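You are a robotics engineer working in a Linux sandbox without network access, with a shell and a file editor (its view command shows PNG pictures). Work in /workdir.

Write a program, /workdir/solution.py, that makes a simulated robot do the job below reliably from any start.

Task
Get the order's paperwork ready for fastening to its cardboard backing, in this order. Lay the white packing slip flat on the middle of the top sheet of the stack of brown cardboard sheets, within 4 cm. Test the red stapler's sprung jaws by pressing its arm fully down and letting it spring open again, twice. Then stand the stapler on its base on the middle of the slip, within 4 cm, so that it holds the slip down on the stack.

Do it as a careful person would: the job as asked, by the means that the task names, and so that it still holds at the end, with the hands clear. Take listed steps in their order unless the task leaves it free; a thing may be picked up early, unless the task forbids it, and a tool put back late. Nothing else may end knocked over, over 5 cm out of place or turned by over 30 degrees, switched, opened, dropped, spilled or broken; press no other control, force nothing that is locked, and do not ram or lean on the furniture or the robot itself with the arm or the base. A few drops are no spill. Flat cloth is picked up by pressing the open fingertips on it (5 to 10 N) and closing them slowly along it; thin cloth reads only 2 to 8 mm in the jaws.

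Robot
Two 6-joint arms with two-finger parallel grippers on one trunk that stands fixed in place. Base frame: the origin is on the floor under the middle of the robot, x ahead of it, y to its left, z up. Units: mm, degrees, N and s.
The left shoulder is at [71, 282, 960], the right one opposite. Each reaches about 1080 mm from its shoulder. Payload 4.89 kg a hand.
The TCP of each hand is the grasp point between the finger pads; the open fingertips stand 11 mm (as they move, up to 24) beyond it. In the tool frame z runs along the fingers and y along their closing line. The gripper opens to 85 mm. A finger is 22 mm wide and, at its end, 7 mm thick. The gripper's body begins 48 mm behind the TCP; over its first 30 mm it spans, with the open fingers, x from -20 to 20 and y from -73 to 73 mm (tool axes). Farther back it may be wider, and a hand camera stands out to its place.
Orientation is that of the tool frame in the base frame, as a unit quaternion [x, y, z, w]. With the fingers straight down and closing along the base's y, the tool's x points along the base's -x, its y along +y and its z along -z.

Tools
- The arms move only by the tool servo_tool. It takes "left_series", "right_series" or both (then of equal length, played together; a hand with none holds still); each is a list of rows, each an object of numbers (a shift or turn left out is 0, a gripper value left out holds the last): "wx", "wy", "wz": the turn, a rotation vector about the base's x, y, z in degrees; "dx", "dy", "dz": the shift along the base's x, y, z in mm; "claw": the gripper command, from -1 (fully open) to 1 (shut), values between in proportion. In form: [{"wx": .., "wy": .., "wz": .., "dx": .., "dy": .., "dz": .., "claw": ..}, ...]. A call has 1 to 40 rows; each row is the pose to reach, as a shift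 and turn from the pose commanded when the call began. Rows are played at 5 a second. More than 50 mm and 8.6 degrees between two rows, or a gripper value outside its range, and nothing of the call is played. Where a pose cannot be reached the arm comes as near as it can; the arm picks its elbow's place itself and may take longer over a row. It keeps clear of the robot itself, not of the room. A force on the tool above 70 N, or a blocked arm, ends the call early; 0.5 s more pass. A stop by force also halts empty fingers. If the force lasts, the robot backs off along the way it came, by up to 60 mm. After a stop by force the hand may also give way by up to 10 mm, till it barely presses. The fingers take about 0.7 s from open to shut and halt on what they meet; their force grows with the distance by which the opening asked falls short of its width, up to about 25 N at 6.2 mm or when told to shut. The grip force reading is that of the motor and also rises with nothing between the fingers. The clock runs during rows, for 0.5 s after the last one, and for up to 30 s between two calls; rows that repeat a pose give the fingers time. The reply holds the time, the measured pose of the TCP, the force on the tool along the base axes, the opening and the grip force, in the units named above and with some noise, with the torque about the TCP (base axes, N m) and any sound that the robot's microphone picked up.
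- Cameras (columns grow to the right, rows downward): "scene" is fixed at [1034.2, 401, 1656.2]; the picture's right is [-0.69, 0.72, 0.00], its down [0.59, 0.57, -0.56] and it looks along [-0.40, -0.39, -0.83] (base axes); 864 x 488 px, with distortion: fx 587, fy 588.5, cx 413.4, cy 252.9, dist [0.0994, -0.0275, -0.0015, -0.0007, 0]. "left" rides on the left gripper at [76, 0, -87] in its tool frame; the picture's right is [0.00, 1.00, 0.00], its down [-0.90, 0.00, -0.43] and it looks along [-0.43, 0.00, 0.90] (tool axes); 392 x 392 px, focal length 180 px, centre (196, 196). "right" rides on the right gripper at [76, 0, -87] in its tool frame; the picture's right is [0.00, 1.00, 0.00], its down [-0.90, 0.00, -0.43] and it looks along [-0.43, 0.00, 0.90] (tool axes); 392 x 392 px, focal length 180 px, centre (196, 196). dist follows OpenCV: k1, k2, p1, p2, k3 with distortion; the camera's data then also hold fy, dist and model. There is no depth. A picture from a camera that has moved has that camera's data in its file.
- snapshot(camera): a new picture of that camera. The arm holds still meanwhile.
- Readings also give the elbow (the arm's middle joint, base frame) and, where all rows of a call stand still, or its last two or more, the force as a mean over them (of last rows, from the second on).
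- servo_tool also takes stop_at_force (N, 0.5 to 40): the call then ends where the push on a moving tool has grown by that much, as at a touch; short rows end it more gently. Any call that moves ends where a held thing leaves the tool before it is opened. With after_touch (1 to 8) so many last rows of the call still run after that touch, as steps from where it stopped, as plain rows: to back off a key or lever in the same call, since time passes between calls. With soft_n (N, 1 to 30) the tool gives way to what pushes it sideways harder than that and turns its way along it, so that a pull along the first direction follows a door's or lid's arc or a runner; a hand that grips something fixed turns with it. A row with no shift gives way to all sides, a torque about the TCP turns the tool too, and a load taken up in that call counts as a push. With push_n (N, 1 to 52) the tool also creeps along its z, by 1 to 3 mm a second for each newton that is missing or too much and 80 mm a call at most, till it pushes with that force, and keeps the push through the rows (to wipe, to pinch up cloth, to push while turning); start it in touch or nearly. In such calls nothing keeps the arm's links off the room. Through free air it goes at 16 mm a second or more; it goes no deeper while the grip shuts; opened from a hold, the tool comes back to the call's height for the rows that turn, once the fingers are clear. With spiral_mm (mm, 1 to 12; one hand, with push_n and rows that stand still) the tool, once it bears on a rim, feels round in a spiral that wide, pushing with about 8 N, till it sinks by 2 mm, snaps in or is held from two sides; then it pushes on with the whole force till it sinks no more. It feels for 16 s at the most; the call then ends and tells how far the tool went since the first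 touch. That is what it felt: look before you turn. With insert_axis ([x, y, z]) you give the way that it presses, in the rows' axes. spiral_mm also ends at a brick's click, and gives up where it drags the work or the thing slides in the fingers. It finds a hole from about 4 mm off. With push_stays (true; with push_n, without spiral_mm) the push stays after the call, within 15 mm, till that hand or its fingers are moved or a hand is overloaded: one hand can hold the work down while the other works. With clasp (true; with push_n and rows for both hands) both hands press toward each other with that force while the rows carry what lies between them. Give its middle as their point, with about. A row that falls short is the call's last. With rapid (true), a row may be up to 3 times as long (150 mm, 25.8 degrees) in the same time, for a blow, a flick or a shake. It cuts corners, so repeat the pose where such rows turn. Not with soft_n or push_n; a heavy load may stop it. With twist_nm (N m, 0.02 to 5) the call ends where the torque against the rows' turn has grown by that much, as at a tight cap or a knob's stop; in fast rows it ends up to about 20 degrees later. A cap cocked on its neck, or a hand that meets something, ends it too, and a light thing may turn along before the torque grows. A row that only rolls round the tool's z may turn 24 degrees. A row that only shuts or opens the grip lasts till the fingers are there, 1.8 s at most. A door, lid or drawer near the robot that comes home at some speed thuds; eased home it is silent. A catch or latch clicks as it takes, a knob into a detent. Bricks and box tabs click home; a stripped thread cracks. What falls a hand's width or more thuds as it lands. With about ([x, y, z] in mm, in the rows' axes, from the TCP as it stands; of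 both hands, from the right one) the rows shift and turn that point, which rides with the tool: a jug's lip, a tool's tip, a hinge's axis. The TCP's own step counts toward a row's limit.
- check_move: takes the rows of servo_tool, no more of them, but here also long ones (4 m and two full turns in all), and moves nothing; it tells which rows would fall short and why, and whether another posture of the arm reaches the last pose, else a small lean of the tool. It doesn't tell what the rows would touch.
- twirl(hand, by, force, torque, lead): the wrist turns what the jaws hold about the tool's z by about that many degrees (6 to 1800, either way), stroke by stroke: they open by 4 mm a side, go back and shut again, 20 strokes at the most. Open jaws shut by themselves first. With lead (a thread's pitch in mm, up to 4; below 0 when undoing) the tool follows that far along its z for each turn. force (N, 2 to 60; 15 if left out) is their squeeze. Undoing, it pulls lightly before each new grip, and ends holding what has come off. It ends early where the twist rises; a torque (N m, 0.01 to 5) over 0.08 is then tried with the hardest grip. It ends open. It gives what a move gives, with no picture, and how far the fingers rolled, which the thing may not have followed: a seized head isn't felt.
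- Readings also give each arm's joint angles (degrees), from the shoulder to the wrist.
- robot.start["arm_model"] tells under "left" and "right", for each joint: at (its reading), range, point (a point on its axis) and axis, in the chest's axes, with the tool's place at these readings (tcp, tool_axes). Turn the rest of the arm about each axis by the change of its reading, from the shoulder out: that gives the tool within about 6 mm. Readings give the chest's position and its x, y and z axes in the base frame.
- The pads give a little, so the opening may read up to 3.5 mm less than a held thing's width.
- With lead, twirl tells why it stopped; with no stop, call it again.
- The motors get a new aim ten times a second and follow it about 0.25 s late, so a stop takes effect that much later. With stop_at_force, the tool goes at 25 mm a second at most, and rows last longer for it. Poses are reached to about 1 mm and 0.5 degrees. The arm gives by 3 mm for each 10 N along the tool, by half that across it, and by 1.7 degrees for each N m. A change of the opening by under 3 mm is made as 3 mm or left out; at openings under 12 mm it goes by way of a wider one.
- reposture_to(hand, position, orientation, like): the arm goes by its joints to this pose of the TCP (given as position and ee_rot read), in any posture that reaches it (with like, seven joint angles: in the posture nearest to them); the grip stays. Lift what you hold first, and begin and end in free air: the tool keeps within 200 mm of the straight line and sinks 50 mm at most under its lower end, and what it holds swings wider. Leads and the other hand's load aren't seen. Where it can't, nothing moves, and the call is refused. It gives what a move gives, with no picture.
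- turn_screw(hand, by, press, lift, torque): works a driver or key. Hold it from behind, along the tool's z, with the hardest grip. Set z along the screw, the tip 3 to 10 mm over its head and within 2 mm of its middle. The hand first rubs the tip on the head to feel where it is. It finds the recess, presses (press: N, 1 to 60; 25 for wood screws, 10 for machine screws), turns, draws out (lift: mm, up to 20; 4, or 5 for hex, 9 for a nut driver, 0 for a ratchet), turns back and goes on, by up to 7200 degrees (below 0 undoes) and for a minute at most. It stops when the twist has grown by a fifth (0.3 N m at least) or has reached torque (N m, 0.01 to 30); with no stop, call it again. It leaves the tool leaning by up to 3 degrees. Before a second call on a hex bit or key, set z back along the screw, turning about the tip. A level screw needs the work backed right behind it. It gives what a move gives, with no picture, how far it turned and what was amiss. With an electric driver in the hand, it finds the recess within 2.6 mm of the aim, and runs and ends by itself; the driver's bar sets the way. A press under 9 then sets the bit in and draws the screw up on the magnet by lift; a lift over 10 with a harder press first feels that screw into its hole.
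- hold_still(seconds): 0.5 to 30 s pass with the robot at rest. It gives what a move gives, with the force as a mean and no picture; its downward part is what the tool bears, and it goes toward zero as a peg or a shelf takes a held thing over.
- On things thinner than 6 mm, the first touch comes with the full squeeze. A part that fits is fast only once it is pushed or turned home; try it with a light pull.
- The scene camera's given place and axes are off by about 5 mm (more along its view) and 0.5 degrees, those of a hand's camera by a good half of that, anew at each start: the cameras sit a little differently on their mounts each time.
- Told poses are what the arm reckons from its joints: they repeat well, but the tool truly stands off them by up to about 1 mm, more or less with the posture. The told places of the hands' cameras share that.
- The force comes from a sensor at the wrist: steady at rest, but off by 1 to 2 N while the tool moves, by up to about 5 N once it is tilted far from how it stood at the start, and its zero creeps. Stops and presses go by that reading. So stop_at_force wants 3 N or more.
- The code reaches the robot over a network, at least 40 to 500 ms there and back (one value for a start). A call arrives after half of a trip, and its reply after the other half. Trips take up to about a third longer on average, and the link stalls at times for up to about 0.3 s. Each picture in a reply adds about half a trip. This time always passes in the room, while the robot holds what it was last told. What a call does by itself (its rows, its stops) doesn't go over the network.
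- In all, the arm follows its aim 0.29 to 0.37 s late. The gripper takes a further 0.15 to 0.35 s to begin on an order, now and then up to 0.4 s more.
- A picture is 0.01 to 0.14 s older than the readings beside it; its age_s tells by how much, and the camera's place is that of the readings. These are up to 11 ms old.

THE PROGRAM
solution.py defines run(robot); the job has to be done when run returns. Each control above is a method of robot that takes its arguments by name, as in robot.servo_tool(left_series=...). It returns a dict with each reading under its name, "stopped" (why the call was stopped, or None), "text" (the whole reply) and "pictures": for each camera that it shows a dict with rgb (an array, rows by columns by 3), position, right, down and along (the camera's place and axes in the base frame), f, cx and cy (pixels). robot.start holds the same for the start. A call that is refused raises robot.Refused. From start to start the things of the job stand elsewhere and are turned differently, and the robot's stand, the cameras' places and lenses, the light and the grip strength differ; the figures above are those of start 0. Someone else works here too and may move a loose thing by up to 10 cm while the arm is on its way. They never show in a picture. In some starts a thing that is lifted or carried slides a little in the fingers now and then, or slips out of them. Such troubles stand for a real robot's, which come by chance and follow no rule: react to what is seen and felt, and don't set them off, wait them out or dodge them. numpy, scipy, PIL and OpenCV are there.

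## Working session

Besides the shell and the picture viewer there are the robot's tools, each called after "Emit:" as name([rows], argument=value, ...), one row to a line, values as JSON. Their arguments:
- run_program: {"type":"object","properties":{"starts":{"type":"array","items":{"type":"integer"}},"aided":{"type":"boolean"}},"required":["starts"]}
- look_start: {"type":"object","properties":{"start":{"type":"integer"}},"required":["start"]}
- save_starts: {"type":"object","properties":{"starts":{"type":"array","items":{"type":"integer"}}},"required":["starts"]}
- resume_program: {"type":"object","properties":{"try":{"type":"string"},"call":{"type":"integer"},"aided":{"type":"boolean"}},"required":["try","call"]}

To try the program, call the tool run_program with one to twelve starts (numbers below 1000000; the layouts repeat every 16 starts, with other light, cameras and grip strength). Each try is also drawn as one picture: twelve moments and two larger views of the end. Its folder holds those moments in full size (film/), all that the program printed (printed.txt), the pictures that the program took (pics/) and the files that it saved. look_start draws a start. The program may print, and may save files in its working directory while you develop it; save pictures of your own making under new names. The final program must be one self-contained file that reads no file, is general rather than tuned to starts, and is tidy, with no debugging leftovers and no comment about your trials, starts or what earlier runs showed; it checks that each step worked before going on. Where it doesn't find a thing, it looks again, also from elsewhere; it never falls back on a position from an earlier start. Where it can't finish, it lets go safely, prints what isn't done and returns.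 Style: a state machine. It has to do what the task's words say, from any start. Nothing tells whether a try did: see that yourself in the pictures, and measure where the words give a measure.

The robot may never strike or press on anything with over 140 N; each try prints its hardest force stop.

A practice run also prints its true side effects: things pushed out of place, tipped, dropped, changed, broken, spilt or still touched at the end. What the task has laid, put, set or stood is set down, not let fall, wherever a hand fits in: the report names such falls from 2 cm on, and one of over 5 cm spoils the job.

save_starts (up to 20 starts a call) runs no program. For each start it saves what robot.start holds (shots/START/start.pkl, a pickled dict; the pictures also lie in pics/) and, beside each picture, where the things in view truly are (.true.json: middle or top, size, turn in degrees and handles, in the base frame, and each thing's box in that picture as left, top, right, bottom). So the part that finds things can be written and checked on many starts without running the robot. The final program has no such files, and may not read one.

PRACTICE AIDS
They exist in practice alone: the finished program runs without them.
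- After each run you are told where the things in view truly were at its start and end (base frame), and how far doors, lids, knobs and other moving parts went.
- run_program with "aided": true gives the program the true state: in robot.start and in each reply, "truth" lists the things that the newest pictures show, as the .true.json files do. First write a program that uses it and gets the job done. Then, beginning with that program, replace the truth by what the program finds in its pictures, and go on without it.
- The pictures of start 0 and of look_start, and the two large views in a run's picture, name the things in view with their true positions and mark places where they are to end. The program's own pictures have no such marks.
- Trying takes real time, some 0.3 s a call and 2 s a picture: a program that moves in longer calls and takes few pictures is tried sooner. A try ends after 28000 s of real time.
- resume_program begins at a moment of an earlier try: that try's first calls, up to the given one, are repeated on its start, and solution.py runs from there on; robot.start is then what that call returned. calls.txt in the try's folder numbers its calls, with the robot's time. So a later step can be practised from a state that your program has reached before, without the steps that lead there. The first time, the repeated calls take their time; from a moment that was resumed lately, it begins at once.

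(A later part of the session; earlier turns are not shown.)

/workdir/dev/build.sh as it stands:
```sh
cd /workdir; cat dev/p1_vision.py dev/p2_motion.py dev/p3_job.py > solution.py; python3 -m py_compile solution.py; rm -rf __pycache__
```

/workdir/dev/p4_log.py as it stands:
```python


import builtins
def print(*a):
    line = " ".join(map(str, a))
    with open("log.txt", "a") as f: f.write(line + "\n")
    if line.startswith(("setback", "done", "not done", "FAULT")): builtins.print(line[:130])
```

Emit:
run_program(starts=[28,29,30,31,33,37,45,46,53,61])

```text
start 28: the program ran to its end; ended at 175 s after 120 calls; force stops 0; side effects: none; picture: runs/023_start28/film.png
truly, at the start (base frame, mm): packing slip middle [438.0, 127.0, 750.0], turned 45.0 degrees; cardboard sheet middle [750.0, 99.0, 757.0], turned -45.0 degrees; stapler arm middle [943.0, -67.0, 791.0], turned to -0.0 degrees (shut 0.0, open 9.0); stapler middle [944.0, -67.0, 766.0], turned 164.0 degrees; cardboard sheet middle [750.0, 99.0, 752.0], turned -45.0 degrees; spent tape roll middle [851.0, 425.0, 769.0], turned 22.0 degrees; tape dispenser guard middle [845.0, 481.0, 776.0], turned to 0.0 degrees (shut 10.0, open 80.0); tape dispenser middle [882.0, 458.0, 775.0], turned -45.0 degrees; new tape roll middle [989.0, 303.0, 767.0], turned -37.0 degrees; tape dispenser roller middle [916.0, 483.0, 775.0], turned to -0.0 degrees (shut 0.0, open 360.0)
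truly, at the end (base frame, mm): packing slip middle [752.0, 105.0, 760.0], turned 46.0 degrees; cardboard sheet middle [750.0, 99.0, 757.0], turned -45.0 degrees; stapler arm middle [746.0, 104.0, 801.0], turned to -0.0 degrees (shut 0.0, open 9.0); stapler middle [747.0, 105.0, 776.0], turned -135.0 degrees
truly, parts that move: stapler arm turns from 0 (shut) to 9 (open) degrees: -0 at the start, -0 to 9 on the way, -0 at the end; tape dispenser guard turns from 10 (shut) to 80 (open) degrees: 0 at the start, 0 to 0 on the way, 0 at the end; tape dispenser roller turns from 0 (shut) to 360 (open) degrees: -0 at the start, -0 to -0 on the way, -0 at the end; order carton back flap turns from 0 (shut) to 125 (open) degrees: 104 at the start, 104 to 104 on the way, 104 at the end; order carton right flap turns from 0 (shut) to 125 (open) degrees: 110 at the start, 110 to 110 on the way, 110 at the end; order carton left flap turns from 0 (shut) to 125 (open) degrees: 97 at the start, 97 to 97 on the way, 97 at the end
done: the slip lies on the stack, and the tested stapler stands on it

start 29: the program ran to its end; ended at 192 s after 164 calls; force stops 0; side effects: none; picture: runs/023_start29/film.png
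truly, at the start (base frame, mm): packing slip middle [438.0, 57.0, 750.0], turned 45.0 degrees; cardboard sheet middle [750.0, 28.0, 757.0], turned -45.0 degrees; stapler arm middle [1002.0, -179.0, 791.0], turned to -0.0 degrees (shut 0.0, open 9.0); stapler middle [1003.0, -178.0, 766.0], turned -119.0 degrees; spent tape roll middle [851.0, 354.0, 769.0], turned 22.0 degrees; tape dispenser guard middle [845.0, 410.0, 776.0], turned to 0.0 degrees (shut 10.0, open 80.0); tape dispenser middle [882.0, 387.0, 775.0], turned -45.0 degrees; cardboard sheet middle [750.0, 28.0, 752.0], turned -45.0 degrees; tape dispenser roller middle [916.0, 412.0, 775.0], turned to -0.0 degrees (shut 0.0, open 360.0); new tape roll middle [989.0, 232.0, 767.0], turned -37.0 degrees
truly, at the end (base frame, mm): packing slip middle [753.0, 43.0, 760.0], turned 45.0 degrees; cardboard sheet middle [750.0, 29.0, 757.0], turned -45.0 degrees; stapler arm middle [755.0, 45.0, 801.0], turned to -0.0 degrees (shut 0.0, open 9.0); stapler middle [756.0, 46.0, 776.0], turned -135.0 degrees
truly, parts that move: stapler arm turns from 0 (shut) to 9 (open) degrees: -0 at the start, -0 to 9 on the way, -0 at the end; tape dispenser guard turns from 10 (shut) to 80 (open) degrees: 0 at the start, 0 to 0 on the way, 0 at the end; tape dispenser roller turns from 0 (shut) to 360 (open) degrees: -0 at the start, -0 to -0 on the way, -0 at the end
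done: the slip lies on the stack, and the tested stapler stands on it

start 30: the program ran to its end; ended at 337 s after 243 calls; force stops 0; side effects: none; picture: runs/023_start30/film.png
truly, at the start (base frame, mm): packing slip middle [368.0, 127.0, 750.0], turned 45.0 degrees; cardboard sheet middle [679.0, 99.0, 757.0], turned -45.0 degrees; stapler arm middle [931.0, -156.0, 791.0], turned to -0.0 degrees (shut 0.0, open 9.0); stapler middle [932.0, -156.0, 766.0], turned -147.0 degrees; cardboard sheet middle [679.0, 99.0, 752.0], turned -45.0 degrees; order carton back flap middle [1104.0, -248.0, 892.0], turned to 104.0 degrees (shut 0.0, open 125.0); sponge middle [1029.0, -194.0, 766.0]; spent tape roll middle [780.0, 425.0, 769.0], turned 22.0 degrees
truly, at the end (base frame, mm): packing slip middle [707.0, 125.0, 760.0], turned 45.0 degrees; cardboard sheet middle [700.0, 123.0, 757.0], turned -42.0 degrees; stapler arm middle [708.0, 124.0, 801.0], turned to -0.0 degrees (shut 0.0, open 9.0); stapler middle [709.0, 125.0, 776.0], turned -136.0 degrees
truly, parts that move: stapler arm turns from 0 (shut) to 9 (open) degrees: -0 at the start, -0 to 9 on the way, -0 at the end; order carton back flap turns from 0 (shut) to 125 (open) degrees: 104 at the start, 104 to 104 on the way, 104 at the end; tape dispenser guard turns from 10 (shut) to 80 (open) degrees: 0 at the start, 0 to 0 on the way, 0 at the end; tape dispenser roller turns from 0 (shut) to 360 (open) degrees: -0 at the start, -0 to -0 on the way, -0 at the end; order carton left flap turns from 0 (shut) to 125 (open) degrees: 97 at the start, 97 to 97 on the way, 97 at the end; order carton right flap turns from 0 (shut) to 125 (open) degrees: 110 at the start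, 110 to 110 on the way, 110 at the end
setback: the left hand did not get where it should: stopped in row 8 (left hand): the held thing left the tool; the commanded pose
done: the slip lies on the stack, and the tested stapler stands on it

start 31: the program ran to its end; ended at 298 s after 201 calls; force stops 0; side effects: none; picture: runs/023_start31/film.png
truly, at the start (base frame, mm): packing slip middle [368.0, 127.0, 750.0], turned 45.0 degrees; cardboard sheet middle [679.0, 99.0, 757.0], turned -45.0 degrees; stapler arm middle [882.0, -108.0, 791.0], turned to -0.0 degrees (shut 0.0, open 9.0); stapler middle [882.0, -110.0, 766.0], turned 93.0 degrees; spent tape roll middle [780.0, 425.0, 769.0], turned 22.0 degrees; tape dispenser middle [811.0, 458.0, 775.0], turned -45.0 degrees; tape dispenser guard middle [774.0, 481.0, 776.0], turned to 0.0 degrees (shut 10.0, open 80.0); cardboard sheet middle [679.0, 99.0, 752.0], turned -45.0 degrees; new tape roll middle [919.0, 303.0, 767.0], turned -37.0 degrees; tape dispenser roller middle [845.0, 483.0, 775.0], turned to -0.0 degrees (shut 0.0, open 360.0)
truly, at the end (base frame, mm): packing slip middle [688.0, 109.0, 760.0], turned 44.0 degrees; cardboard sheet middle [679.0, 99.0, 757.0], turned -45.0 degrees; stapler arm middle [690.0, 110.0, 801.0], turned to -0.0 degrees (shut 0.0, open 9.0); stapler middle [689.0, 109.0, 776.0], turned 44.0 degrees
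truly, parts that move: stapler arm turns from 0 (shut) to 9 (open) degrees: -0 at the start, -0 to 9 on the way, -0 at the end; tape dispenser guard turns from 10 (shut) to 80 (open) degrees: 0 at the start, 0 to 0 on the way, 0 at the end; tape dispenser roller turns from 0 (shut) to 360 (open) degrees: -0 at the start, -0 to -0 on the way, -0 at the end
setback: the stapler is not between the fingers
setback: the right hand did not get where it should: stopped in row 4 (right hand): the held thing left the tool; the commanded po
done: the slip lies on the stack, and the tested stapler stands on it

start 33: the program ran to its end; ended at 182 s after 156 calls; force stops 0; side effects: none; picture: runs/023_start33/film.png
truly, at the start (base frame, mm): packing slip middle [438.0, 57.0, 750.0], turned 45.0 degrees; cardboard sheet middle [750.0, 28.0, 757.0], turned -45.0 degrees; stapler arm middle [933.0, -131.0, 791.0], turned to -0.0 degrees (shut 0.0, open 9.0); stapler middle [933.0, -129.0, 766.0], turned -63.0 degrees; cardboard sheet middle [750.0, 28.0, 752.0], turned -45.0 degrees; spent tape roll middle [851.0, 354.0, 769.0], turned 22.0 degrees
truly, at the end (base frame, mm): packing slip middle [752.0, 30.0, 760.0], turned 44.0 degrees; cardboard sheet middle [750.0, 28.0, 757.0], turned -45.0 degrees; stapler arm middle [751.0, 25.0, 801.0], turned to -0.0 degrees (shut 0.0, open 9.0); stapler middle [752.0, 26.0, 776.0], turned -135.0 degrees
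truly, parts that move: stapler arm turns from 0 (shut) to 9 (open) degrees: -0 at the start, -0 to 9 on the way, -0 at the end; tape dispenser guard turns from 10 (shut) to 80 (open) degrees: 0 at the start, 0 to 0 on the way, 0 at the end; tape dispenser roller turns from 0 (shut) to 360 (open) degrees: -0 at the start, -0 to -0 on the way, -0 at the end; order carton back flap turns from 0 (shut) to 125 (open) degrees: 104 at the start, 104 to 104 on the way, 104 at the end; order carton right flap turns from 0 (shut) to 125 (open) degrees: 110 at the start, 110 to 110 on the way, 110 at the end
done: the slip lies on the stack, and the tested stapler stands on it

start 37: the program ran to its end; ended at 179 s after 113 calls; force stops 0; side effects: none; picture: runs/023_start37/film.png
truly, at the start (base frame, mm): packing slip middle [509.0, 198.0, 750.0], turned 45.0 degrees; cardboard sheet middle [820.0, 170.0, 757.0], turned -45.0 degrees; stapler arm middle [1032.0, -60.0, 791.0], turned to -0.0 degrees (shut 0.0, open 9.0); stapler middle [1030.0, -60.0, 766.0], turned 4.0 degrees; cardboard sheet middle [820.0, 170.0, 752.0], turned -45.0 degrees; spent tape roll middle [922.0, 496.0, 769.0], turned 22.0 degrees; tape dispenser middle [952.0, 528.0, 775.0], turned -45.0 degrees
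truly, at the end (base frame, mm): packing slip middle [815.0, 172.0, 760.0], turned 44.0 degrees; cardboard sheet middle [821.0, 170.0, 757.0], turned -45.0 degrees; stapler arm middle [818.0, 177.0, 801.0], turned to -0.0 degrees (shut 0.0, open 9.0); stapler middle [817.0, 177.0, 776.0], turned 44.0 degrees
truly, parts that move: stapler arm turns from 0 (shut) to 9 (open) degrees: -0 at the start, -0 to 9 on the way, -0 at the end; order carton back flap turns from 0 (shut) to 125 (open) degrees: 104 at the start, 104 to 104 on the way, 104 at the end; order carton left flap turns from 0 (shut) to 125 (open) degrees: 97 at the start, 97 to 97 on the way, 97 at the end; order carton right flap turns from 0 (shut) to 125 (open) degrees: 110 at the start, 110 to 110 on the way, 110 at the end; tape dispenser guard turns from 10 (shut) to 80 (open) degrees: 0 at the start, 0 to 0 on the way, 0 at the end; tape dispenser roller turns from 0 (shut) to 360 (open) degrees: -0 at the start, -0 to -0 on the way, -0 at the end
done: the slip lies on the stack, and the tested stapler stands on it

start 45: the program ran to its end; ended at 191 s after 155 calls; force stops 0; side effects: none; picture: runs/023_start45/film.png
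truly, at the start (base frame, mm): packing slip middle [438.0, 57.0, 750.0], turned 45.0 degrees; cardboard sheet middle [750.0, 29.0, 757.0], turned -45.0 degrees; stapler arm middle [1002.0, -179.0, 791.0], turned to -0.0 degrees (shut 0.0, open 9.0); stapler middle [1003.0, -178.0, 766.0], turned -119.0 degrees; cardboard sheet middle [750.0, 29.0, 752.0], turned -45.0 degrees
truly, at the end (base frame, mm): packing slip middle [748.0, 32.0, 760.0], turned 45.0 degrees; cardboard sheet middle [750.0, 29.0, 757.0], turned -45.0 degrees; stapler arm middle [751.0, 27.0, 801.0], turned to -0.0 degrees (shut 0.0, open 9.0); stapler middle [752.0, 28.0, 776.0], turned -136.0 degrees
truly, parts that move: stapler arm turns from 0 (shut) to 9 (open) degrees: -0 at the start, -0 to 9 on the way, -0 at the end; tape dispenser guard turns from 10 (shut) to 80 (open) degrees: 0 at the start, 0 to 0 on the way, 0 at the end
done: the slip lies on the stack, and the tested stapler stands on it

start 46: the program ran to its end; ended at 208 s after 176 calls; force stops 0; side effects: none; picture: runs/023_start46/film.png
truly, at the start (base frame, mm): packing slip middle [368.0, 127.0, 750.0], turned 45.0 degrees; cardboard sheet middle [679.0, 99.0, 757.0], turned -45.0 degrees; stapler arm middle [931.0, -156.0, 791.0], turned to -0.0 degrees (shut 0.0, open 9.0); stapler middle [932.0, -156.0, 766.0], turned -147.0 degrees; spent tape roll middle [780.0, 425.0, 769.0], turned 22.0 degrees; cardboard sheet middle [679.0, 99.0, 752.0], turned -45.0 degrees; tape dispenser middle [811.0, 458.0, 775.0], turned -45.0 degrees; tape dispenser guard middle [774.0, 481.0, 776.0], turned to 0.0 degrees (shut 10.0, open 80.0); new tape roll middle [919.0, 303.0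, 767.0], turned -37.0 degrees; tape dispenser roller middle [845.0, 483.0, 775.0], turned to -0.0 degrees (shut 0.0, open 360.0)
truly, at the end (base frame, mm): packing slip middle [682.0, 103.0, 760.0], turned 44.0 degrees; cardboard sheet middle [679.0, 99.0, 757.0], turned -45.0 degrees; stapler arm middle [683.0, 103.0, 801.0], turned to -0.0 degrees (shut 0.0, open 9.0); stapler middle [684.0, 104.0, 776.0], turned -137.0 degrees
truly, parts that move: stapler arm turns from 0 (shut) to 9 (open) degrees: -0 at the start, -0 to 9 on the way, -0 at the end; tape dispenser guard turns from 10 (shut) to 80 (open) degrees: 0 at the start, 0 to 0 on the way, 0 at the end; tape dispenser roller turns from 0 (shut) to 360 (open) degrees: -0 at the start, -0 to -0 on the way, -0 at the end; order carton back flap turns from 0 (shut) to 125 (open) degrees: 104 at the start, 104 to 104 on the way, 104 at the end; order carton left flap turns from 0 (shut) to 125 (open) degrees: 97 at the start, 97 to 97 on the way, 97 at the end; order carton right flap turns from 0 (shut) to 125 (open) degrees: 110 at the start, 110 to 110 on the way, 110 at the end
done: the slip lies on the stack, and the tested stapler stands on it

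start 53: the program ran to its end; ended at 153 s after 113 calls; force stops 0; side effects: none; picture: runs/023_start53/film.png
truly, at the start (base frame, mm): packing slip middle [509.0, 198.0, 750.0], turned 45.0 degrees; cardboard sheet middle [820.0, 170.0, 757.0], turned -45.0 degrees; stapler arm middle [1032.0, -60.0, 791.0], turned to -0.0 degrees (shut 0.0, open 9.0); stapler middle [1030.0, -60.0, 766.0], turned 4.0 degrees; cardboard sheet middle [820.0, 170.0, 752.0], turned -45.0 degrees
truly, at the end (base frame, mm): packing slip middle [820.0, 175.0, 760.0], turned 45.0 degrees; cardboard sheet middle [821.0, 170.0, 757.0], turned -45.0 degrees; stapler arm middle [829.0, 184.0, 801.0], turned to -0.0 degrees (shut 0.0, open 9.0); stapler middle [828.0, 183.0, 776.0], turned 45.0 degrees
truly, parts that move: stapler arm turns from 0 (shut) to 9 (open) degrees: -0 at the start, -0 to 9 on the way, -0 at the end; tape dispenser guard turns from 10 (shut) to 80 (open) degrees: 0 at the start, 0 to 0 on the way, 0 at the end; order carton back flap turns from 0 (shut) to 125 (open) degrees: 104 at the start, 104 to 104 on the way, 104 at the end; order carton left flap turns from 0 (shut) to 125 (open) degrees: 97 at the start, 97 to 97 on the way, 97 at the end; order carton right flap turns from 0 (shut) to 125 (open) degrees: 110 at the start, 110 to 110 on the way, 110 at the end; tape dispenser roller turns from 0 (shut) to 360 (open) degrees: -0 at the start, -0 to -0 on the way, -0 at the end
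done: the slip lies on the stack, and the tested stapler stands on it

start 61: the program ran to its end; ended at 177 s after 155 calls; force stops 0; side effects: none; picture: runs/023_start61/film.png
truly, at the start (base frame, mm): packing slip middle [438.0, 57.0, 750.0], turned 45.0 degrees; cardboard sheet middle [750.0, 29.0, 757.0], turned -45.0 degrees; stapler arm middle [1002.0, -179.0, 791.0], turned to -0.0 degrees (shut 0.0, open 9.0); stapler middle [1003.0, -178.0, 766.0], turned -119.0 degrees; cardboard sheet middle [750.0, 29.0, 752.0], turned -45.0 degrees; spent tape roll middle [851.0, 354.0, 769.0], turned 23.0 degrees; tape dispenser guard middle [845.0, 411.0, 776.0], turned to 0.0 degrees (shut 10.0, open 80.0); tape dispenser middle [882.0, 387.0, 775.0], turned -45.0 degrees; tape dispenser roller middle [916.0, 413.0, 775.0], turned to -0.0 degrees (shut 0.0, open 360.0); new tape roll middle [989.0, 232.0, 767.0], turned -37.0 degrees
truly, at the end (base frame, mm): packing slip middle [752.0, 33.0, 760.0], turned 45.0 degrees; cardboard sheet middle [750.0, 29.0, 757.0], turned -45.0 degrees; stapler arm middle [748.0, 33.0, 801.0], turned to -0.0 degrees (shut 0.0, open 9.0); stapler middle [749.0, 34.0, 776.0], turned -136.0 degrees
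truly, parts that move: stapler arm turns from 0 (shut) to 9 (open) degrees: -0 at the start, -0 to 9 on the way, -0 at the end; tape dispenser guard turns from 10 (shut) to 80 (open) degrees: 0 at the start, 0 to 0 on the way, 0 at the end; tape dispenser roller turns from 0 (shut) to 360 (open) degrees: -0 at the start, -0 to -0 on the way, -0 at the end
done: the slip lies on the stack, and the tested stapler stands on it
```

```bash
cd /workdir; ls; ls runs | tail -15; wc -l dev/p*.py; cat dev/final.sh; cat dev/devbuild.sh; cut -c1-200 runs/023_start30/log.txt | head -120
```

```text
dev
pics
runs
shots
solution.py
start0
022_start0
022_start2
022_start3
022_start7
022_start8
023_start28
023_start29
023_start30
023_start31
023_start33
023_start37
023_start45
023_start46
023_start53
023_start61
  410 dev/p1_vision.py
  250 dev/p2_motion.py
  734 dev/p3_job.py
    7 dev/p4_log.py
 1401 total
# final build: the plain build without the development prints
cd /workdir; sh dev/build.sh; sed -i '/^ *print("   # /d' solution.py
# dev build: prints go to log.txt in the try's folder; extra files (fault injection) may be appended
cd /workdir; sh dev/build.sh; cat dev/p4_log.py "$@" >> solution.py
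   0.0 s  survey
   # table 767.7 None [0. 0. 0.]
   # table 754.4 [676.6 100.6 764.4] [4.7 8.6 0. ]
   # stapler scene [ 926.8 -162.9  755.4] [ 926.8 -162.7  754.4] 33.9 misfit 0.37 size 82 whole 1.0
  12.0 s  plan_slip
   # plan left 28 -320 [ 545. -143.  754.] 45.4
  12.0 s  slide_slip
   # slide [364.5 124.1 754.4] 45.2 [ -66.5 -315.9    0. ] 45.3
   # close [0.1 1.  0. ]
   # table 750.5 [678.3 100.5 760.5] [7.3 5.3 0. ]
   # slide [411.9  51.3 750.5] 45.4 [ -50.2 -231.     0. ] 45.2
   # close [0.8 0.6 0. ]
   # slide [452.5 -17.3 750.5] 45.0 [ -30.4 -153.9    0. ] 45.1
   # close [0.4 0.2 0. ]
   # slide [500.3 -91.2 750.5] 45.7 [-11.5 -67.9   0. ] 45.2
   # close [0.2 0.4 0. ]
   # slide [ 528.  -133.9  750.5] 45.3 [ -1.6 -18.1   0. ] 45.3
   # close [0.6 0.5 0. ]
   # slide [ 539.  -146.1  750.5] 45.3 [-0.6 -1.7  0. ] 45.3
 104.8 s  take_slip
   # close [0.  4.3 0. ]
   # wedge 9.4 [2.5, -0.3, 4.4]
   # lifted 0.4 18.7
 119.9 s  lay_slip
setback: the left hand did not get where it should: stopped in row 8 (left hand): the held thing left the tool; the commanded pose is now the measured one
 122.3 s  recover
 124.4 s  review
   # stapler scene [ 934.  -157.1  752.5] [ 933.8 -156.8  750.5] 33.9 misfit 0.52 size 82 whole 1.0
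slip 184 mm from the stack's middle, stapler 335 mm from the slip's
 129.2 s  shift_slip
   # shift right [616. -48. 751.] [588. -77. 751.] [-35. -36.   0.] -1.0
   # close [-1.8  0.8  0. ]
 165.6 s  review
   # stapler scene [ 934.  -157.1  752.1] [ 933.9 -156.8  750.5] 33.9 misfit 0.47 size 82 whole 1.0
slip 225 mm from the stack's middle, stapler 355 mm from the slip's
 168.8 s  plan_slip
   # plan right 34 -80 [ 586. -193.  751.] 45.3
 174.9 s  slide_slip
   # slide [587.2 -77.2 750.5] 48.2 [-83.5 -80.7   0. ] 45.3
   # close [-0.2 -0.2  0. ]
   # slide [ 586.8 -173.4  750.5] 44.9 [-14.8 -13.5   0. ] 45.0
   # close [0.1 0.4 0. ]
   # slide [ 584.8 -191.   750.5] 44.9 [-0.6 -2.4  0. ] 44.9
 211.7 s  take_slip
   # close [ 5.5 -2.8  0. ]
   # wedge 11.2 [1.3, 2.7, 3.5]
   # lifted 0.4 18.8
 226.8 s  lay_slip
   # hover 0.4 [701.6 120.9 760.5] [2.8 2.7 0. ]
   # lay touch -0.7
 248.4 s  review
   # stapler scene [ 933.8 -157.3  752.4] [ 933.7 -156.9  750.5] 33.8 misfit 0.5 size 82 whole 1.0
slip 8 mm from the stack's middle, stapler 361 mm from the slip's
 253.2 s  test_stapler
   # stapler right [ 930.8 -155.9  748.4] [ 929.5 -156.8  750.5] 33.4 misfit 0.52 size 116 whole 1.0
   # press with right [ 0.23  0.15 -0.96]
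   # top -5.4 2.8
   # red shift [ 0.8  0.6 -1.1]
   # down 13.0 4.7 None
   # down 13.5 9.8 None
   # down 13.6 15.8 None
the stapler's arm went down by 14 mm to its stop
   # top -5.7 3.6
   # red shift [0. 0. 0.]
   # down 13.5 6.3 None
   # down 13.6 11.1 None
   # down 13.7 17.3 None
the stapler's arm went down by 14 mm to its stop
   # top -5.1 3.7
   # red shift [-0.1 -0.1 -2.1]
 297.4 s  take_stapler
   # stapler right [ 929.5 -157.2  749.1] [ 928.9 -157.6  750.5] 33.3 misfit 0.45 size 119 whole 1.0
   # grip with right [ 0.12  0.08 -0.99] [ 0.  0. 47.] skew 0
   # red shift [ 1.4  0.9 -2.5]
   # gripped 35.3 [0.4, -0.5, 0.5]
 307.2 s  carry_stapler
   # carry 35.3 [0.1, 0.4, -2.4] 1.2
   # carry 35.3 [0.5, 0.5, -2.7] 0.0
   # carry 35.3 [0.6, 0.3, -2.8] 1.3
   # carry 35.3 [0.4, 0.3, -2.4] 2.5
   # down 0.1 4.4
 328.7 s  review
   # stapler right [707.  123.6 759.5] [706.6 123.2 760.5] 44.1 misfit 0.27 size 90 whole 1.0
slip 8 mm from the stack's middle, stapler 3 mm from the slip's
 330.9 s  finish
   # stapler scene [708.1 124.  759.9] [708.3 123.7 760.5] 44.2 misfit 0.28 size 64 whole 1.0
   # last [9. 2.]
done: the slip lies on the stack, and the tested stapler stands on it
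```

```bash
cd /workdir; cat dev/p3_job.py
```

```text
# ---------------------------------------------------------------- the job

TRAVEL_HEIGHT = 170.0       # of the TCP over the table on long ways
CARRY_HEIGHT = 27.0         # of a carried thing over the stack: room for it to slide in the fingers
OVERHANG = 43.0             # of the slip over the table's edge when it is taken
SLIP_TILTS = (28, 34, 42)   # of the fingers that take the slip, the best first
DRAG_OPENING = 38.0
STAPLER_OPENING = 62.0
PRESS_POINT = np.array([44.0, 0.0, 56.5])       # on the stapler's arm, from the middle of its sole
PRESSES = 2
ALLOWED = 40.0              # off the middle
GOOD_ENOUGH = 28.0
MAX_SETBACKS = 16
MAX_STEPS = 100

SlipPlan = namedtuple("SlipPlan", "hand place tilt")
StaplerPlan = namedtuple("StaplerPlan", "hand pose goal")


class Job:
    """The state machine. Each state is a method that returns the next state."""

    def __init__(self, robot):
        self.rig = Rig(robot)
        self.hands = [Hand(self.rig, name) for name in ("left", "right")]
        self.table = None           # height of the table's top
        self.slip = self.stack = self.stapler = self.edge = None
        self.stack_views = []       # of the stack, by a hand's camera and by the scene camera
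        self.blobs = []             # recent sightings of the stapler
        self.plan = None            # for the thing that is being handled
        self.put_back = None        # while a thing is held: how to let go of it safely
        self.table_felt = self.laid = self.tested = self.stood = False
        self.presses = self.setbacks = 0

    def run(self):
        state = self.survey
        for _ in range(MAX_STEPS):
            print(f"{self.rig.readings['time']:6.1f} s  {state.__name__}")
            try:
                state = state()
            except (Setback, ArithmeticError, ValueError, cv2.error) as setback:
                print("setback:", setback)
                self.setbacks += 1
                state = self.recover
            if state is None or self.setbacks > MAX_SETBACKS:
                break
        if state is not None:
            self.give_up()

    # ------------------------------------------------------------ getting about

    def resting(self, point):
        """The place on the table or the stack where something at point rests."""
        on_stack = self.stack is not None and outside(self.stack, STACK_SIZE, point) < 0
        return at_height(point, self.table + STACK_HEIGHT * on_stack)

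    def other(self, hand):
        return self.hands[hand is self.hands[0]]

    def route(self, hand, poses):
        return hand.route(poses, -np.inf if self.table is None else self.table + TRAVEL_HEIGHT)

    def travel(self, hand, poses, opening=None):
        """Brings a hand to the first of poses that it can get to."""
        way = next(filter(None, (self.route(hand, [pose]) for pose in poses)), None)
        if way is None:
            raise Setback(f"no clear way for the {hand.name} hand")
        hand.go(*way, opening=opening)

    def park(self, hand):
        way = None if hand.is_home() else self.route(hand, [hand.home])
        if way:
            hand.go(*way, opening=85)
        if not hand.is_home():
            hand.unwind()

    def withdraw(self, hand):
        """Backs a low hand out along its fingers."""
        here = hand.pose
        if self.table is not None and here.position[2] < self.table + 130:
            hand.play([shifted(here, 8 * UP), shifted(backed(here, 60), 30 * UP)], step=15)

    def look_down(self, point, yaw=None, height=200.0):
        """A picture from over a place, by whichever hand gets there."""
        for hand in sorted(self.hands, key=lambda h: gap(h.pose.position, point)):
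            self.park(self.other(hand))
            bearing = hand.bearing(point)
            for lean, facing in ((0, bearing if yaw is None else yaw), (0, bearing), (20, bearing), (35, bearing)):
                axes = leaning(upright(facing), facing, lean)
                way = self.route(hand, [Pose(point - axes @ [-50, 0, height], axes)])
                if way:
                    hand.go(*way, opening=85)
                    return hand.view()
        return None

    def views(self, near=None):
        """Pictures from one place after another, for as long as the caller needs more."""
        yield self.rig.view("scene")
        for hand in self.hands:
            self.park(hand)
        yield self.rig.view("scene")
        level = self.hands[0].home.position[2] - 300 if self.table is None else self.table
        places = [(x, y, level) for x in (450, 700, 900) for y in (250, 0, -250)]
        if near is not None:
            places = [near] + sorted(places, key=lambda place: gap(place, near))
        for place in places:
            view = self.look_down(np.array(place, float), height=240)
            if view is not None:
                yield view

    # ------------------------------------------------------------ finding things

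    def middle(self, view, z):
        """Middle and radius of the part of the work area that a picture shows."""
        if view.camera == "scene":
            return np.array([680.0, 0.0, z]), 560
        return view.on_plane(view.middle - [0, 60], z)[0], 350

    def spot_slip(self, view, anywhere=True):
        """Updates the slip's place from a picture; returns whether it shows the slip."""
        if self.stapler is not None:
            view = view.without(stapler_outline(self.stapler))
        slip = SLIP.follow(view, self.slip)
        if slip is None and anywhere:
            slip = SLIP.find(view, *self.middle(view, self.table + STACK_HEIGHT / 2))[0]
        if slip is not None:
            slip = Thing(view.levelled(slip.centre, self.resting(slip.centre)[2]), slip.yaw)
            self.slip = SLIP.fit(view, slip)[0] or slip
        return slip is not None

    def spot_stack(self, view, anywhere=True):
        stack = self.stack and STACK.follow(view, self.stack)
        if stack is None and anywhere:
            stack = STACK.find(view, *self.middle(view, self.table + STACK_HEIGHT))[0]
        self.stack = stack or self.stack
        return stack is not None

    def spot_stapler(self, view):
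        def rested(stapler):
            arm = stapler.centre + ARM_HEIGHT * UP
            return Thing(view.levelled(arm, self.resting(arm)[2] + ARM_HEIGHT) - ARM_HEIGHT * UP, stapler.yaw)

        fits = []
        for blob in red_blobs(view, self.table):
            blob = blob._replace(guess=rested(blob.guess))
            stapler, misfit = fit_stapler([blob])
            size = np.hypot(*np.ptp(view.project(stapler_points(stapler))[0], axis=0))
            print("   # stapler", view.camera, stapler.centre.round(1), rested(stapler).centre.round(1), round(stapler.yaw, 1), "misfit", round(misfit, 2), "size", round(size), "whole", blob.whole.mean().round(2))
            if size > 40 and misfit < 1.0 + 0.012 * size:       # both in pixels
                fits.append((misfit / size, stapler, blob))
        if fits:
            _, stapler, blob = min(fits, key=lambda fit: fit[0])
            self.blobs = [old for old in self.blobs if gap(old.guess.centre, blob.guess.centre) < 30
                          and abs(wrap(old.guess.yaw - blob.guess.yaw, 180)) < 12][-2:] + [blob]
            self.stapler = rested(fit_stapler(self.blobs)[0] if len(self.blobs) > 1 else stapler)
        return bool(fits)

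    def seek(self, name, spot, last, first=None):
        """Looks for a thing till it is found: in the first picture, if given, then from elsewhere."""
        if not (first and spot(first)) and not any(map(spot, self.views(last and last.centre))):
            self.setbacks += MAX_SETBACKS // 3
            raise Setback(f"the {name} is nowhere to be seen")

    def seek_slip(self, first=None):
        self.seek("slip", self.spot_slip, self.slip, first)

    def seek_stack(self, first=None):
        self.seek("stack", self.spot_stack, self.stack, first)

    def seek_stapler(self, first=None):
        self.seek("stapler", self.spot_stapler, self.stapler, first)

    def slip_has_moved(self, hand):
        """Whether the slip is seen elsewhere, now that the hand has come close to it."""
        close = SLIP.fit(hand.view(), self.slip)[0]
        print("   # close", close and (close.centre - self.slip.centre).round(1))
        if close is not None:
            return False
        seen = SLIP.follow(self.rig.view("scene"), self.slip)
        print("   # scene", seen and (seen.centre - self.slip.centre).round(1))
        return seen is not None and gap(seen.centre, self.slip.centre) > 20

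    def stapler_has_moved(self, hand):
        shift = red_shift(hand.view(), stapler_points(self.stapler), 0.75)
        print("   # red shift", None if shift is None else shift.round(1))
        return shift is None or np.linalg.norm(shift * [1, 1, 0.6]) > 19

    def set_table(self, height):
        """Takes a better height for the table, and makes the scene camera agree with the hand's."""
        self.table = height
        for hand in self.hands:
            hand.floor = height + 75
        self.stack = self.stack and Thing(at_height(self.stack.centre, height + STACK_HEIGHT), self.stack.yaw)
        self.slip = Thing(self.resting(self.slip.centre), self.slip.yaw)
        seen = [STACK.follow(view, self.stack) for view in self.stack_views]
        if seen and None not in seen:
            self.stack = seen[0]
            if gap(seen[0].centre, seen[1].centre) < 35:
                self.rig.scene_shift = seen[0].centre - seen[1].centre
        print("   # table", round(height, 1), self.stack and self.stack.centre.round(1), self.rig.scene_shift.round(1))

    def gauge_table(self, view):
        """The table's height, from how large the slip looks."""
        top = self.hands[0].arm.points[0][2]
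        fits = [SLIP.find(view, *self.middle(view, top - below), True) for below in (320, 240, 160, 80)]
        slip = max(fits, key=lambda fit: fit[1])[0]
        if slip is not None:
            self.slip = slip
            self.set_table(slip.centre[2])
        return slip is not None

    # ------------------------------------------------------------ states: looking

    def survey(self):
        """Finds the table, its edge and the three things."""
        self.stack_views, self.rig.scene_shift = [], np.zeros(3)
        self.seek("slip", self.gauge_table, None)
        scene = self.rig.view("scene")
        self.seek_stack(scene)
        close = self.look_down(self.stack.centre)
        self.stack_views = [close, scene] if close else []
        view = self.look_down(self.slip.centre, height=170)
        slip = view and SLIP.find(view, self.slip.centre, 130, True)[0]
        if slip is None:
            raise Setback("the slip was not seen from close by")
        self.slip = slip
        self.set_table(slip.centre[2])
        self.spot_stapler(scene)

        def spot_edge(picture):
            self.edge = find_edge(picture, self.slip, self.stack)
            return self.edge is not None

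        self.seek("table's edge", spot_edge, self.slip, view)
        return self.plan_slip

    def review(self):
        """Measures how things lie, and chooses the first step that is still to be done."""
        view = self.look_down(self.stack.centre, yaw_of(self.edge.inward))
        self.seek_stack(view)
        self.seek_stapler(view)
        self.seek_slip(view)
        slip_off, stapler_off = self.offsets()
        print(f"slip {slip_off:.0f} mm from the stack's middle, stapler {stapler_off:.0f} mm from the slip's")
        self.laid = slip_off < GOOD_ENOUGH
        self.stood &= self.laid and stapler_off < GOOD_ENOUGH
        if not self.laid:
            if clearance(self.stapler, STAPLER_SIZE, self.stack, STACK_SIZE) < -5:
                return self.take_stapler
            return self.shift_slip if self.slip_meets_stack() else self.plan_slip
        if not self.tested:
            return self.test_stapler
        return self.finish if self.stood else self.take_stapler

    def offsets(self):
        return gap(self.slip.centre, self.stack.centre), gap(self.stapler.centre, self.slip.centre)

    def slip_meets_stack(self):
        return clearance(self.slip, SLIP_SIZE, self.stack, STACK_SIZE) < 4

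    def finish(self):
        """Takes the hands away and makes sure that all is still in place."""
        for hand in self.hands:
            self.park(hand)
        view = self.rig.view("scene")
        for spot in (self.spot_stapler, self.spot_slip, self.spot_stack):
            spot(view)
        print("   # last", np.round(self.offsets()))
        if max(self.offsets()) > ALLOWED:
            raise Setback("something has moved")
        print("done: the slip lies on the stack, and the tested stapler stands on it")
        return None

    # ------------------------------------------------------------ states: the slip

    def slip_poses(self, hand, slip, tilt, target):
        """The hand's poses for taking a slip by the end that lies behind it, and for laying it on target."""
        ahead = heading(slip.yaw)
        side = 1 if hand.name == "left" else -1

        def pose(centre, way, height, angle):
            along = turn(np.cross(UP, ahead), angle) @ ahead
            return Pose(centre + (way - SLIP_SIZE[0] / 2) * ahead + height * UP, tool_axes(along, side * UP))

        target = target - 6 * ahead     # the slip creeps outward in the fingers as it is lifted
        way, height = SLIP_SIZE[0] * (1 - np.cos(np.radians(tilt))), SLIP_SIZE[0] * np.sin(np.radians(tilt))
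        steep = max(tilt, 42)
        return {"over": pose(slip.centre, -24, 110, tilt),
                "before": pose(slip.centre, -24, 7, tilt),
                "grip": pose(slip.centre, 3, 7, tilt),
                "lifted": pose(slip.centre, way + 6, height + STACK_HEIGHT + CARRY_HEIGHT, tilt),
                "hover": pose(target, way + 3, height + CARRY_HEIGHT, tilt),
                "resting": pose(target, way + 3, height - 1, tilt),
                "lower": pose(target, 10, 44, (tilt + steep) / 2),
                "low": pose(target, 5, 35, steep),
                "out": pose(target, -34, 31, steep),
                "away": pose(target, -40, 110, steep)}

    def on_edge(self, point):
        """The slip as it stands out over the table's edge, next to point."""
        inward = self.edge.inward
        shift = SLIP_SIZE[0] / 2 - OVERHANG - (point - self.edge.point) @ inward
        return Thing(at_height(point + shift * inward, self.table), yaw_of(inward))

    def plan_slip(self):
        """Chooses a place on the table's edge where a hand can take the slip by its faces."""
        foot, inward = self.on_edge(self.slip.centre), self.edge.inward
        along = np.cross(UP, inward)
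        things = [foot.centre, *corners(self.stack, STACK_SIZE)] + ([self.stapler.centre] if self.stapler else [])
        spread = (np.array(things) - foot.centre) @ along       # the table goes on at least that far
< truncated lines 311-458 >
...    hand.play([hand.pose], settle=5, push_n=14, push_stays=True, insert_axis=[0, 0, -1])
        if hand.upward_force < 8:
            raise Setback("the stack is not held")

    def shift_slip(self):
        """While one hand holds the stack, the other slides the slip to its middle, or off its rim."""
        hand = self.hands[int(self.slip.centre[1] < self.stack.centre[1])]
        self.park(hand)
        self.hold_stack(self.other(hand))
        grid = np.array(list(itertools.product(np.linspace(-0.5, 0.5, 21), repeat=2))) * SLIP_SIZE
        for _ in range(6):
            spots = self.slip.centre + np.insert(grid, 2, 0, axis=1) @ turn(UP, self.slip.yaw).T
            depth = -np.maximum(outside(self.slip, SLIP_SIZE, spots), outside(self.stack, STACK_SIZE, spots))
            way = at_height(self.stack.centre - self.slip.centre, 0)
            if depth.max() > 12:
                point = spots[(depth - 0.05 * np.hypot(*grid.T)).argmax()]
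                way *= min(1.25, 70 / np.linalg.norm(way))
            else:
                point, way = self.slip.centre - 40 * self.edge.inward, -50 * self.edge.inward
            bearing = hand.bearing(point)
            options = (leaning(upright(bearing), bearing, lean) for lean in (0, 12, 24))
            axes = next((axes for axes in options if self.route(
                hand, [touching(point + 120 * UP, axes), touching(point, axes), touching(point + way, axes)])), None)
            if axes is None:
                raise Setback("the slip is out of reach")
            print("   # shift", hand.name, self.slip.centre.round(), point.round(), way.round(), depth.max().round())
            self.drag(hand, self.resting(point), axes, 0, Thing(self.slip.centre + way, self.slip.yaw), 6)
            if (self.look_at_slip(hand, axes) is None or not self.slip_meets_stack()
                    or gap(self.slip.centre, self.stack.centre) < GOOD_ENOUGH / 2):
                break
        self.park(hand)
        self.withdraw(self.other(hand))
        return self.review

    # ------------------------------------------------------------ states: the stapler

    def stapler_axes(self, most_pitch, most_roll, skews=(0,)):
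        """Hands and tool axes with the fingers closing across the stapler, the most upright first."""
        centre, options = self.stapler.centre, []
        for hand, flip, skew in itertools.product(self.hands, (0, 180), skews):
            yaw = self.stapler.yaw + flip + skew
            ahead, across, outward = heading(yaw), heading(yaw + 90), heading(hand.bearing(centre))
            cost = 0.15 * abs(wrap(yaw - hand.bearing(centre))) + abs(skew) + 0.1 * gap(hand.arm.points[0], centre)
            for pitch, roll in itertools.product(range(0, most_pitch + 1, 8), range(0, most_roll + 1, 6)):
                lean = turn(across, -pitch * np.sign(outward @ ahead)) @ turn(ahead, roll * np.sign(outward @ across))
                options.append((cost + pitch + 3 * roll, hand, lean @ upright(yaw)))
        return [option[1:] for option in sorted(options, key=lambda option: option[0])]

    def grip_pose(self, hand, axes, way):
        """The pose for taking the stapler by its arm, that way from its middle toward the hand's shoulder."""
        way *= -np.sign(heading(hand.bearing(self.stapler.centre)) @ heading(self.stapler.yaw))
        height = np.interp(way, ARM_SECTIONS[:, 0], ARM_SECTIONS[:, 2:].mean(1)) - 1
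        return Pose(stapler_points(self.stapler, np.array([way, 0, height])), axes)

    def press_options(self):
        """Plans for pressing the stapler's arm, each with the further poses that it needs."""
        for hand, axes in self.stapler_axes(48, 30):
            pose = touching(stapler_points(self.stapler, PRESS_POINT), axes)
            yield StaplerPlan(hand, pose, None), [shifted(pose, -25 * UP), shifted(pose, 25 * UP)]

    def carry_options(self):
        """Plans for carrying the stapler: onto the slip, or out of the way while the slip is amiss."""
        if self.laid:
            spin = wrap(self.slip.yaw - self.stapler.yaw, 180)
            goals = [Thing(self.slip.centre, self.stapler.yaw + angle)
                     for angle in (spin, spin - 180 * np.sign(spin), spin / 2, 0)]
        else:
            along = np.cross(UP, self.edge.inward)
            front = self.stack.centre - self.edge.inward * (STACK_SIZE[1] / 2 + 90)
            places = [Thing(self.resting(front + way * along), self.stapler.yaw) for way in (-120, 120)]
            goals = sorted(places, key=lambda place: -gap(place.centre, self.slip.centre))
        for (hand, axes), way in itertools.product(self.stapler_axes(40, 6), (0, 15)):
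            pose = self.grip_pose(hand, axes, way)
            for goal in goals if hand.reaches([pose]) else ():
                plan = StaplerPlan(hand, pose, goal)
                poses = self.carry_poses(plan)
                yield plan, poses + [backed(poses[-1], 115)]

    def pull_options(self):
        """Plans for sliding the stapler nearer; fingers that close askew turn it as well."""
        shifts = [-80 * turn(UP, angle) @ self.edge.inward for angle in (0, -25, 25, -50, 50)]
        for (hand, axes), way in itertools.product(self.stapler_axes(48, 18, (0, -25, 25)), (0, 45)):
            pose = self.grip_pose(hand, axes, way)
            goals = (Thing(self.stapler.centre + shift, yaw_of(axes[:, 1]) - 90) for shift in shifts)
            goal = next((goal for goal in goals if clearance(goal, STAPLER_SIZE, self.stack, STACK_SIZE) > 25), None)
            if goal is not None:
                yield StaplerPlan(hand, pose, goal), [shifted(pose, goal.centre - self.stapler.centre)]

    def carry_poses(self, plan):
        """The hand's poses with the stapler: lifted, clear of its neighbours, half way, over the goal and down."""
        down = carried(plan.pose, self.stapler, plan.goal)
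        shift, spin = down.position - plan.pose.position, turn_between(plan.pose.axes, down.axes)
        height = self.table + STACK_HEIGHT + CARRY_HEIGHT + ARM_HEIGHT
        return [Pose(at_height(plan.pose.position + moved * shift, height), turn(spin, turned) @ plan.pose.axes)
                for moved, turned in ((0.02, 0), (0.2, 0), (0.6, 0.5), (1, 1))] + [down]

    def approach_stapler(self, options):
        """Brings an open hand before the stapler, till a close look bears out the plan; False if out of reach."""
        for _ in range(6):
            aim = self.stapler
            for plan, further in options():
                hand, pose = plan.hand, plan.pose
                spare = shifted(pose, 10 * heading(hand.bearing(pose.position)))
                poses = [backed(Pose(aim.centre + ARM_HEIGHT * UP, pose.axes), 115), backed(pose, 40), spare, *further]
                if hand.reaches(poses):
                    self.park(self.other(hand))
                    way = self.route(hand, poses)
                    if way:
                        break
            else:
                return False
            hand.go(*way, opening=STAPLER_OPENING)
            if not self.spot_stapler(hand.view()):
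                self.withdraw(hand)
                self.seek_stapler()
            elif gap(aim.centre, self.stapler.centre) < 14 and abs(wrap(aim.yaw - self.stapler.yaw)) < 8:
                self.plan = plan._replace(pose=carried(pose, aim, self.stapler))
                return True
        raise Setback("the stapler is not where it was, time and again")

    def test_stapler(self):
        """Presses the arm to its stop and lets it up; a light touch tells that it has sprung open."""
        if not self.approach_stapler(self.press_options):
            return self.pull_stapler
        hand, top, _ = self.plan
        print("   # press with", hand.name, top.axes[:, 2].round(2))
        above = shifted(top, 10 * UP)
        hand.go(backed(above, 30), opening=0, step=20, settle=1)
        hand.feel(above, 6, step=5)
        while not self.tested:
            unloaded = hand.weigh()
            hand.play([shifted(top, -7 * UP)], step=3, settle=3, stop_at_force=12)
            print("   # top", round(hand.pose.position[2] - top.position[2], 1), round(hand.upward_force - unloaded, 1))
            if not 1.2 < hand.upward_force - unloaded < 8 or self.stapler_has_moved(hand):
                raise Setback("the stapler's arm is not up under the fingertips")
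            if self.presses < PRESSES:
                self.press_arm(hand, top, unloaded)
                hand.play([above], step=4)      # only takes the load off, as the arm of the robot has given
            else:
                self.tested = True
            hand.go(above, step=6)
        hand.go(backed(above, 30), step=15)
        self.spot_slip(self.rig.view("scene"), anywhere=False)
        return self.take_stapler if self.offsets()[0] < ALLOWED - 5 else self.review

    def press_arm(self, hand, top, unloaded):
        """Goes down in short steps till the force rises and the stapler's arm gives no more."""
        for stroke in (9, 4, 4, 4, 4, 4):
            before = hand.pose.position[2]
            stopped = hand.play([shifted(hand.pose, -stroke * UP)], step=3, settle=2, stop_at_force=22)
            print("   # down", round(top.position[2] - hand.pose.position[2], 1), round(hand.upward_force - unloaded, 1), stopped)
            if stopped or (hand.upward_force - unloaded > 13 and before - hand.pose.position[2] < 1.2):
                break
        else:
            raise Setback("the stapler's arm came to no stop")
        travel = top.position[2] - hand.pose.position[2]
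        if travel < 8:
            self.blobs = []
            raise Setback("the stapler's arm hardly gave way")
        self.presses += 1
        print(f"the stapler's arm went down by {travel:.0f} mm to its stop")

    def holds_stapler(self):
        return 24 < self.plan.hand.opening < 44

    def close_on_stapler(self, opening):
        hand, pose, _ = self.plan
        print("   # grip with", hand.name, pose.axes[:, 2].round(2), (pose.position - self.stapler.centre).round(), "skew", round(wrap(yaw_of(pose.axes[:, 1]) - 90 - self.stapler.yaw, 180)))
        hand.go(backed(pose, 52), opening=opening, step=25)
        if hand.feel(pose, 6, step=5) or self.stapler_has_moved(hand):
            raise Setback("the stapler is not between the fingers")
        hand.grip(0)
        print("   # gripped", hand.opening, hand.reading("ft_force"))
        if not self.holds_stapler():
            hand.grip(opening)
            raise Setback("the fingers did not close on the stapler")

    def pull_stapler(self):
        """Slides the stapler toward the table's edge, when it is too far off to be pressed or carried."""
        if not self.approach_stapler(self.pull_options):
            self.setbacks += MAX_SETBACKS // 3
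            raise Setback("no hand reaches the stapler")
        hand, _, goal = self.plan
        self.close_on_stapler(85)
        hand.feel(shifted(hand.pose, at_height(goal.centre - self.stapler.centre, 0)), 15, step=5)
        hand.grip(85)
        self.stapler, self.blobs = goal, []
        hand.go(backed(hand.pose, 115), step=20)
        return self.review

    def take_stapler(self):
        if not self.approach_stapler(self.carry_options):
            return self.pull_stapler
        self.close_on_stapler(STAPLER_OPENING)
        self.put_back, self.stood = self.put_stapler_back, False
        return self.carry_stapler

    def carry_stapler(self):
        """Carries the stapler low, rising by as much as it is seen to slide down in the fingers."""
        hand, pose, goal = self.plan
        arm = (stapler_points(self.stapler) - pose.position) @ pose.axes        # in the tool's frame

        def slide():
            shift = red_shift(hand.view(), hand.pose.position + arm @ hand.pose.axes.T, 0.5)
            return np.zeros(3) if shift is None else shift

        arm += slide() @ hand.pose.axes
        sag = 0.0
        for waypoint, step in zip(self.carry_poses(self.plan)[:-1], (10, 15, 22, 22)):
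            hand.go(shifted(waypoint, sag * UP), step=step, turn_step=5)
            if not self.holds_stapler():
                raise Setback("the stapler has slid out of the fingers")
            sag = float(np.clip(-slide()[2], 0, 30))
            print("   # carry", hand.opening, hand.reading("ft_force"), round(sag, 1))
        self.set_stapler_down(goal)
        self.stood = self.laid
        return self.review

    def set_stapler_down(self, place):
        """Lowers the stapler till its weight is taken over, then opens the fingers and backs off."""
        hand = self.plan.hand
        hanging = hand.weigh()
        for _ in range(4):
            lowest = Pose(at_height(hand.pose.position, self.table + ARM_HEIGHT - 8), hand.pose.axes)
            hand.feel(lowest, 3.5, step=3)
            hand.play([shifted(hand.pose, -1.5 * UP)], settle=2)
            print("   # down", round(hand.pose.position[2] - place.centre[2] - ARM_HEIGHT, 1), round(hand.upward_force - hanging, 1))
            if not self.holds_stapler():
                raise Setback("the stapler has slid out of the fingers")
            if hand.upward_force - hanging > 1.8:
                break
        else:
            raise Setback("nothing took the stapler's weight")
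        hand.grip(STAPLER_OPENING)
        self.put_back, self.stapler, self.blobs = None, place, []
        hand.go(backed(hand.pose, 115), step=20)

    def put_stapler_back(self):
        hand = self.plan.hand
        self.blobs = []
        if self.holds_stapler():
            lifted = self.carry_poses(self.plan)[0]
            hand.play([Pose(at_height(hand.pose.position, lifted.position[2]), hand.pose.axes), lifted],
                      step=15, turn_step=5)
            self.set_stapler_down(self.stapler)
        else:
            self.stapler = Thing(self.resting(hand.pose.position), self.stapler.yaw)

    # ------------------------------------------------------------ states: setbacks

    def recover(self):
        """Sets down what is still held and gets the hands clear, to look afresh."""
        put_back, self.put_back = self.put_back, None
        if put_back:
            try:
                put_back()
            except Setback as setback:
                print("setback:", setback)
                self.plan.hand.grip(STAPLER_OPENING)
        for hand in self.hands:
            self.withdraw(hand)
        return self.survey if self.edge is None else self.review

    def give_up(self):
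        try:
            self.recover()
            for hand in self.hands:
                self.park(hand)
        except Setback as setback:
            print("setback:", setback)
        steps = {"lay the slip on the stack": self.laid, "test the stapler twice": self.tested,
                 "stand the stapler on the slip": self.stood}
        print("not done:", ", ".join(step for step, done in steps.items() if not done) or "the last check")


def run(robot):
    Job(robot).run()
```

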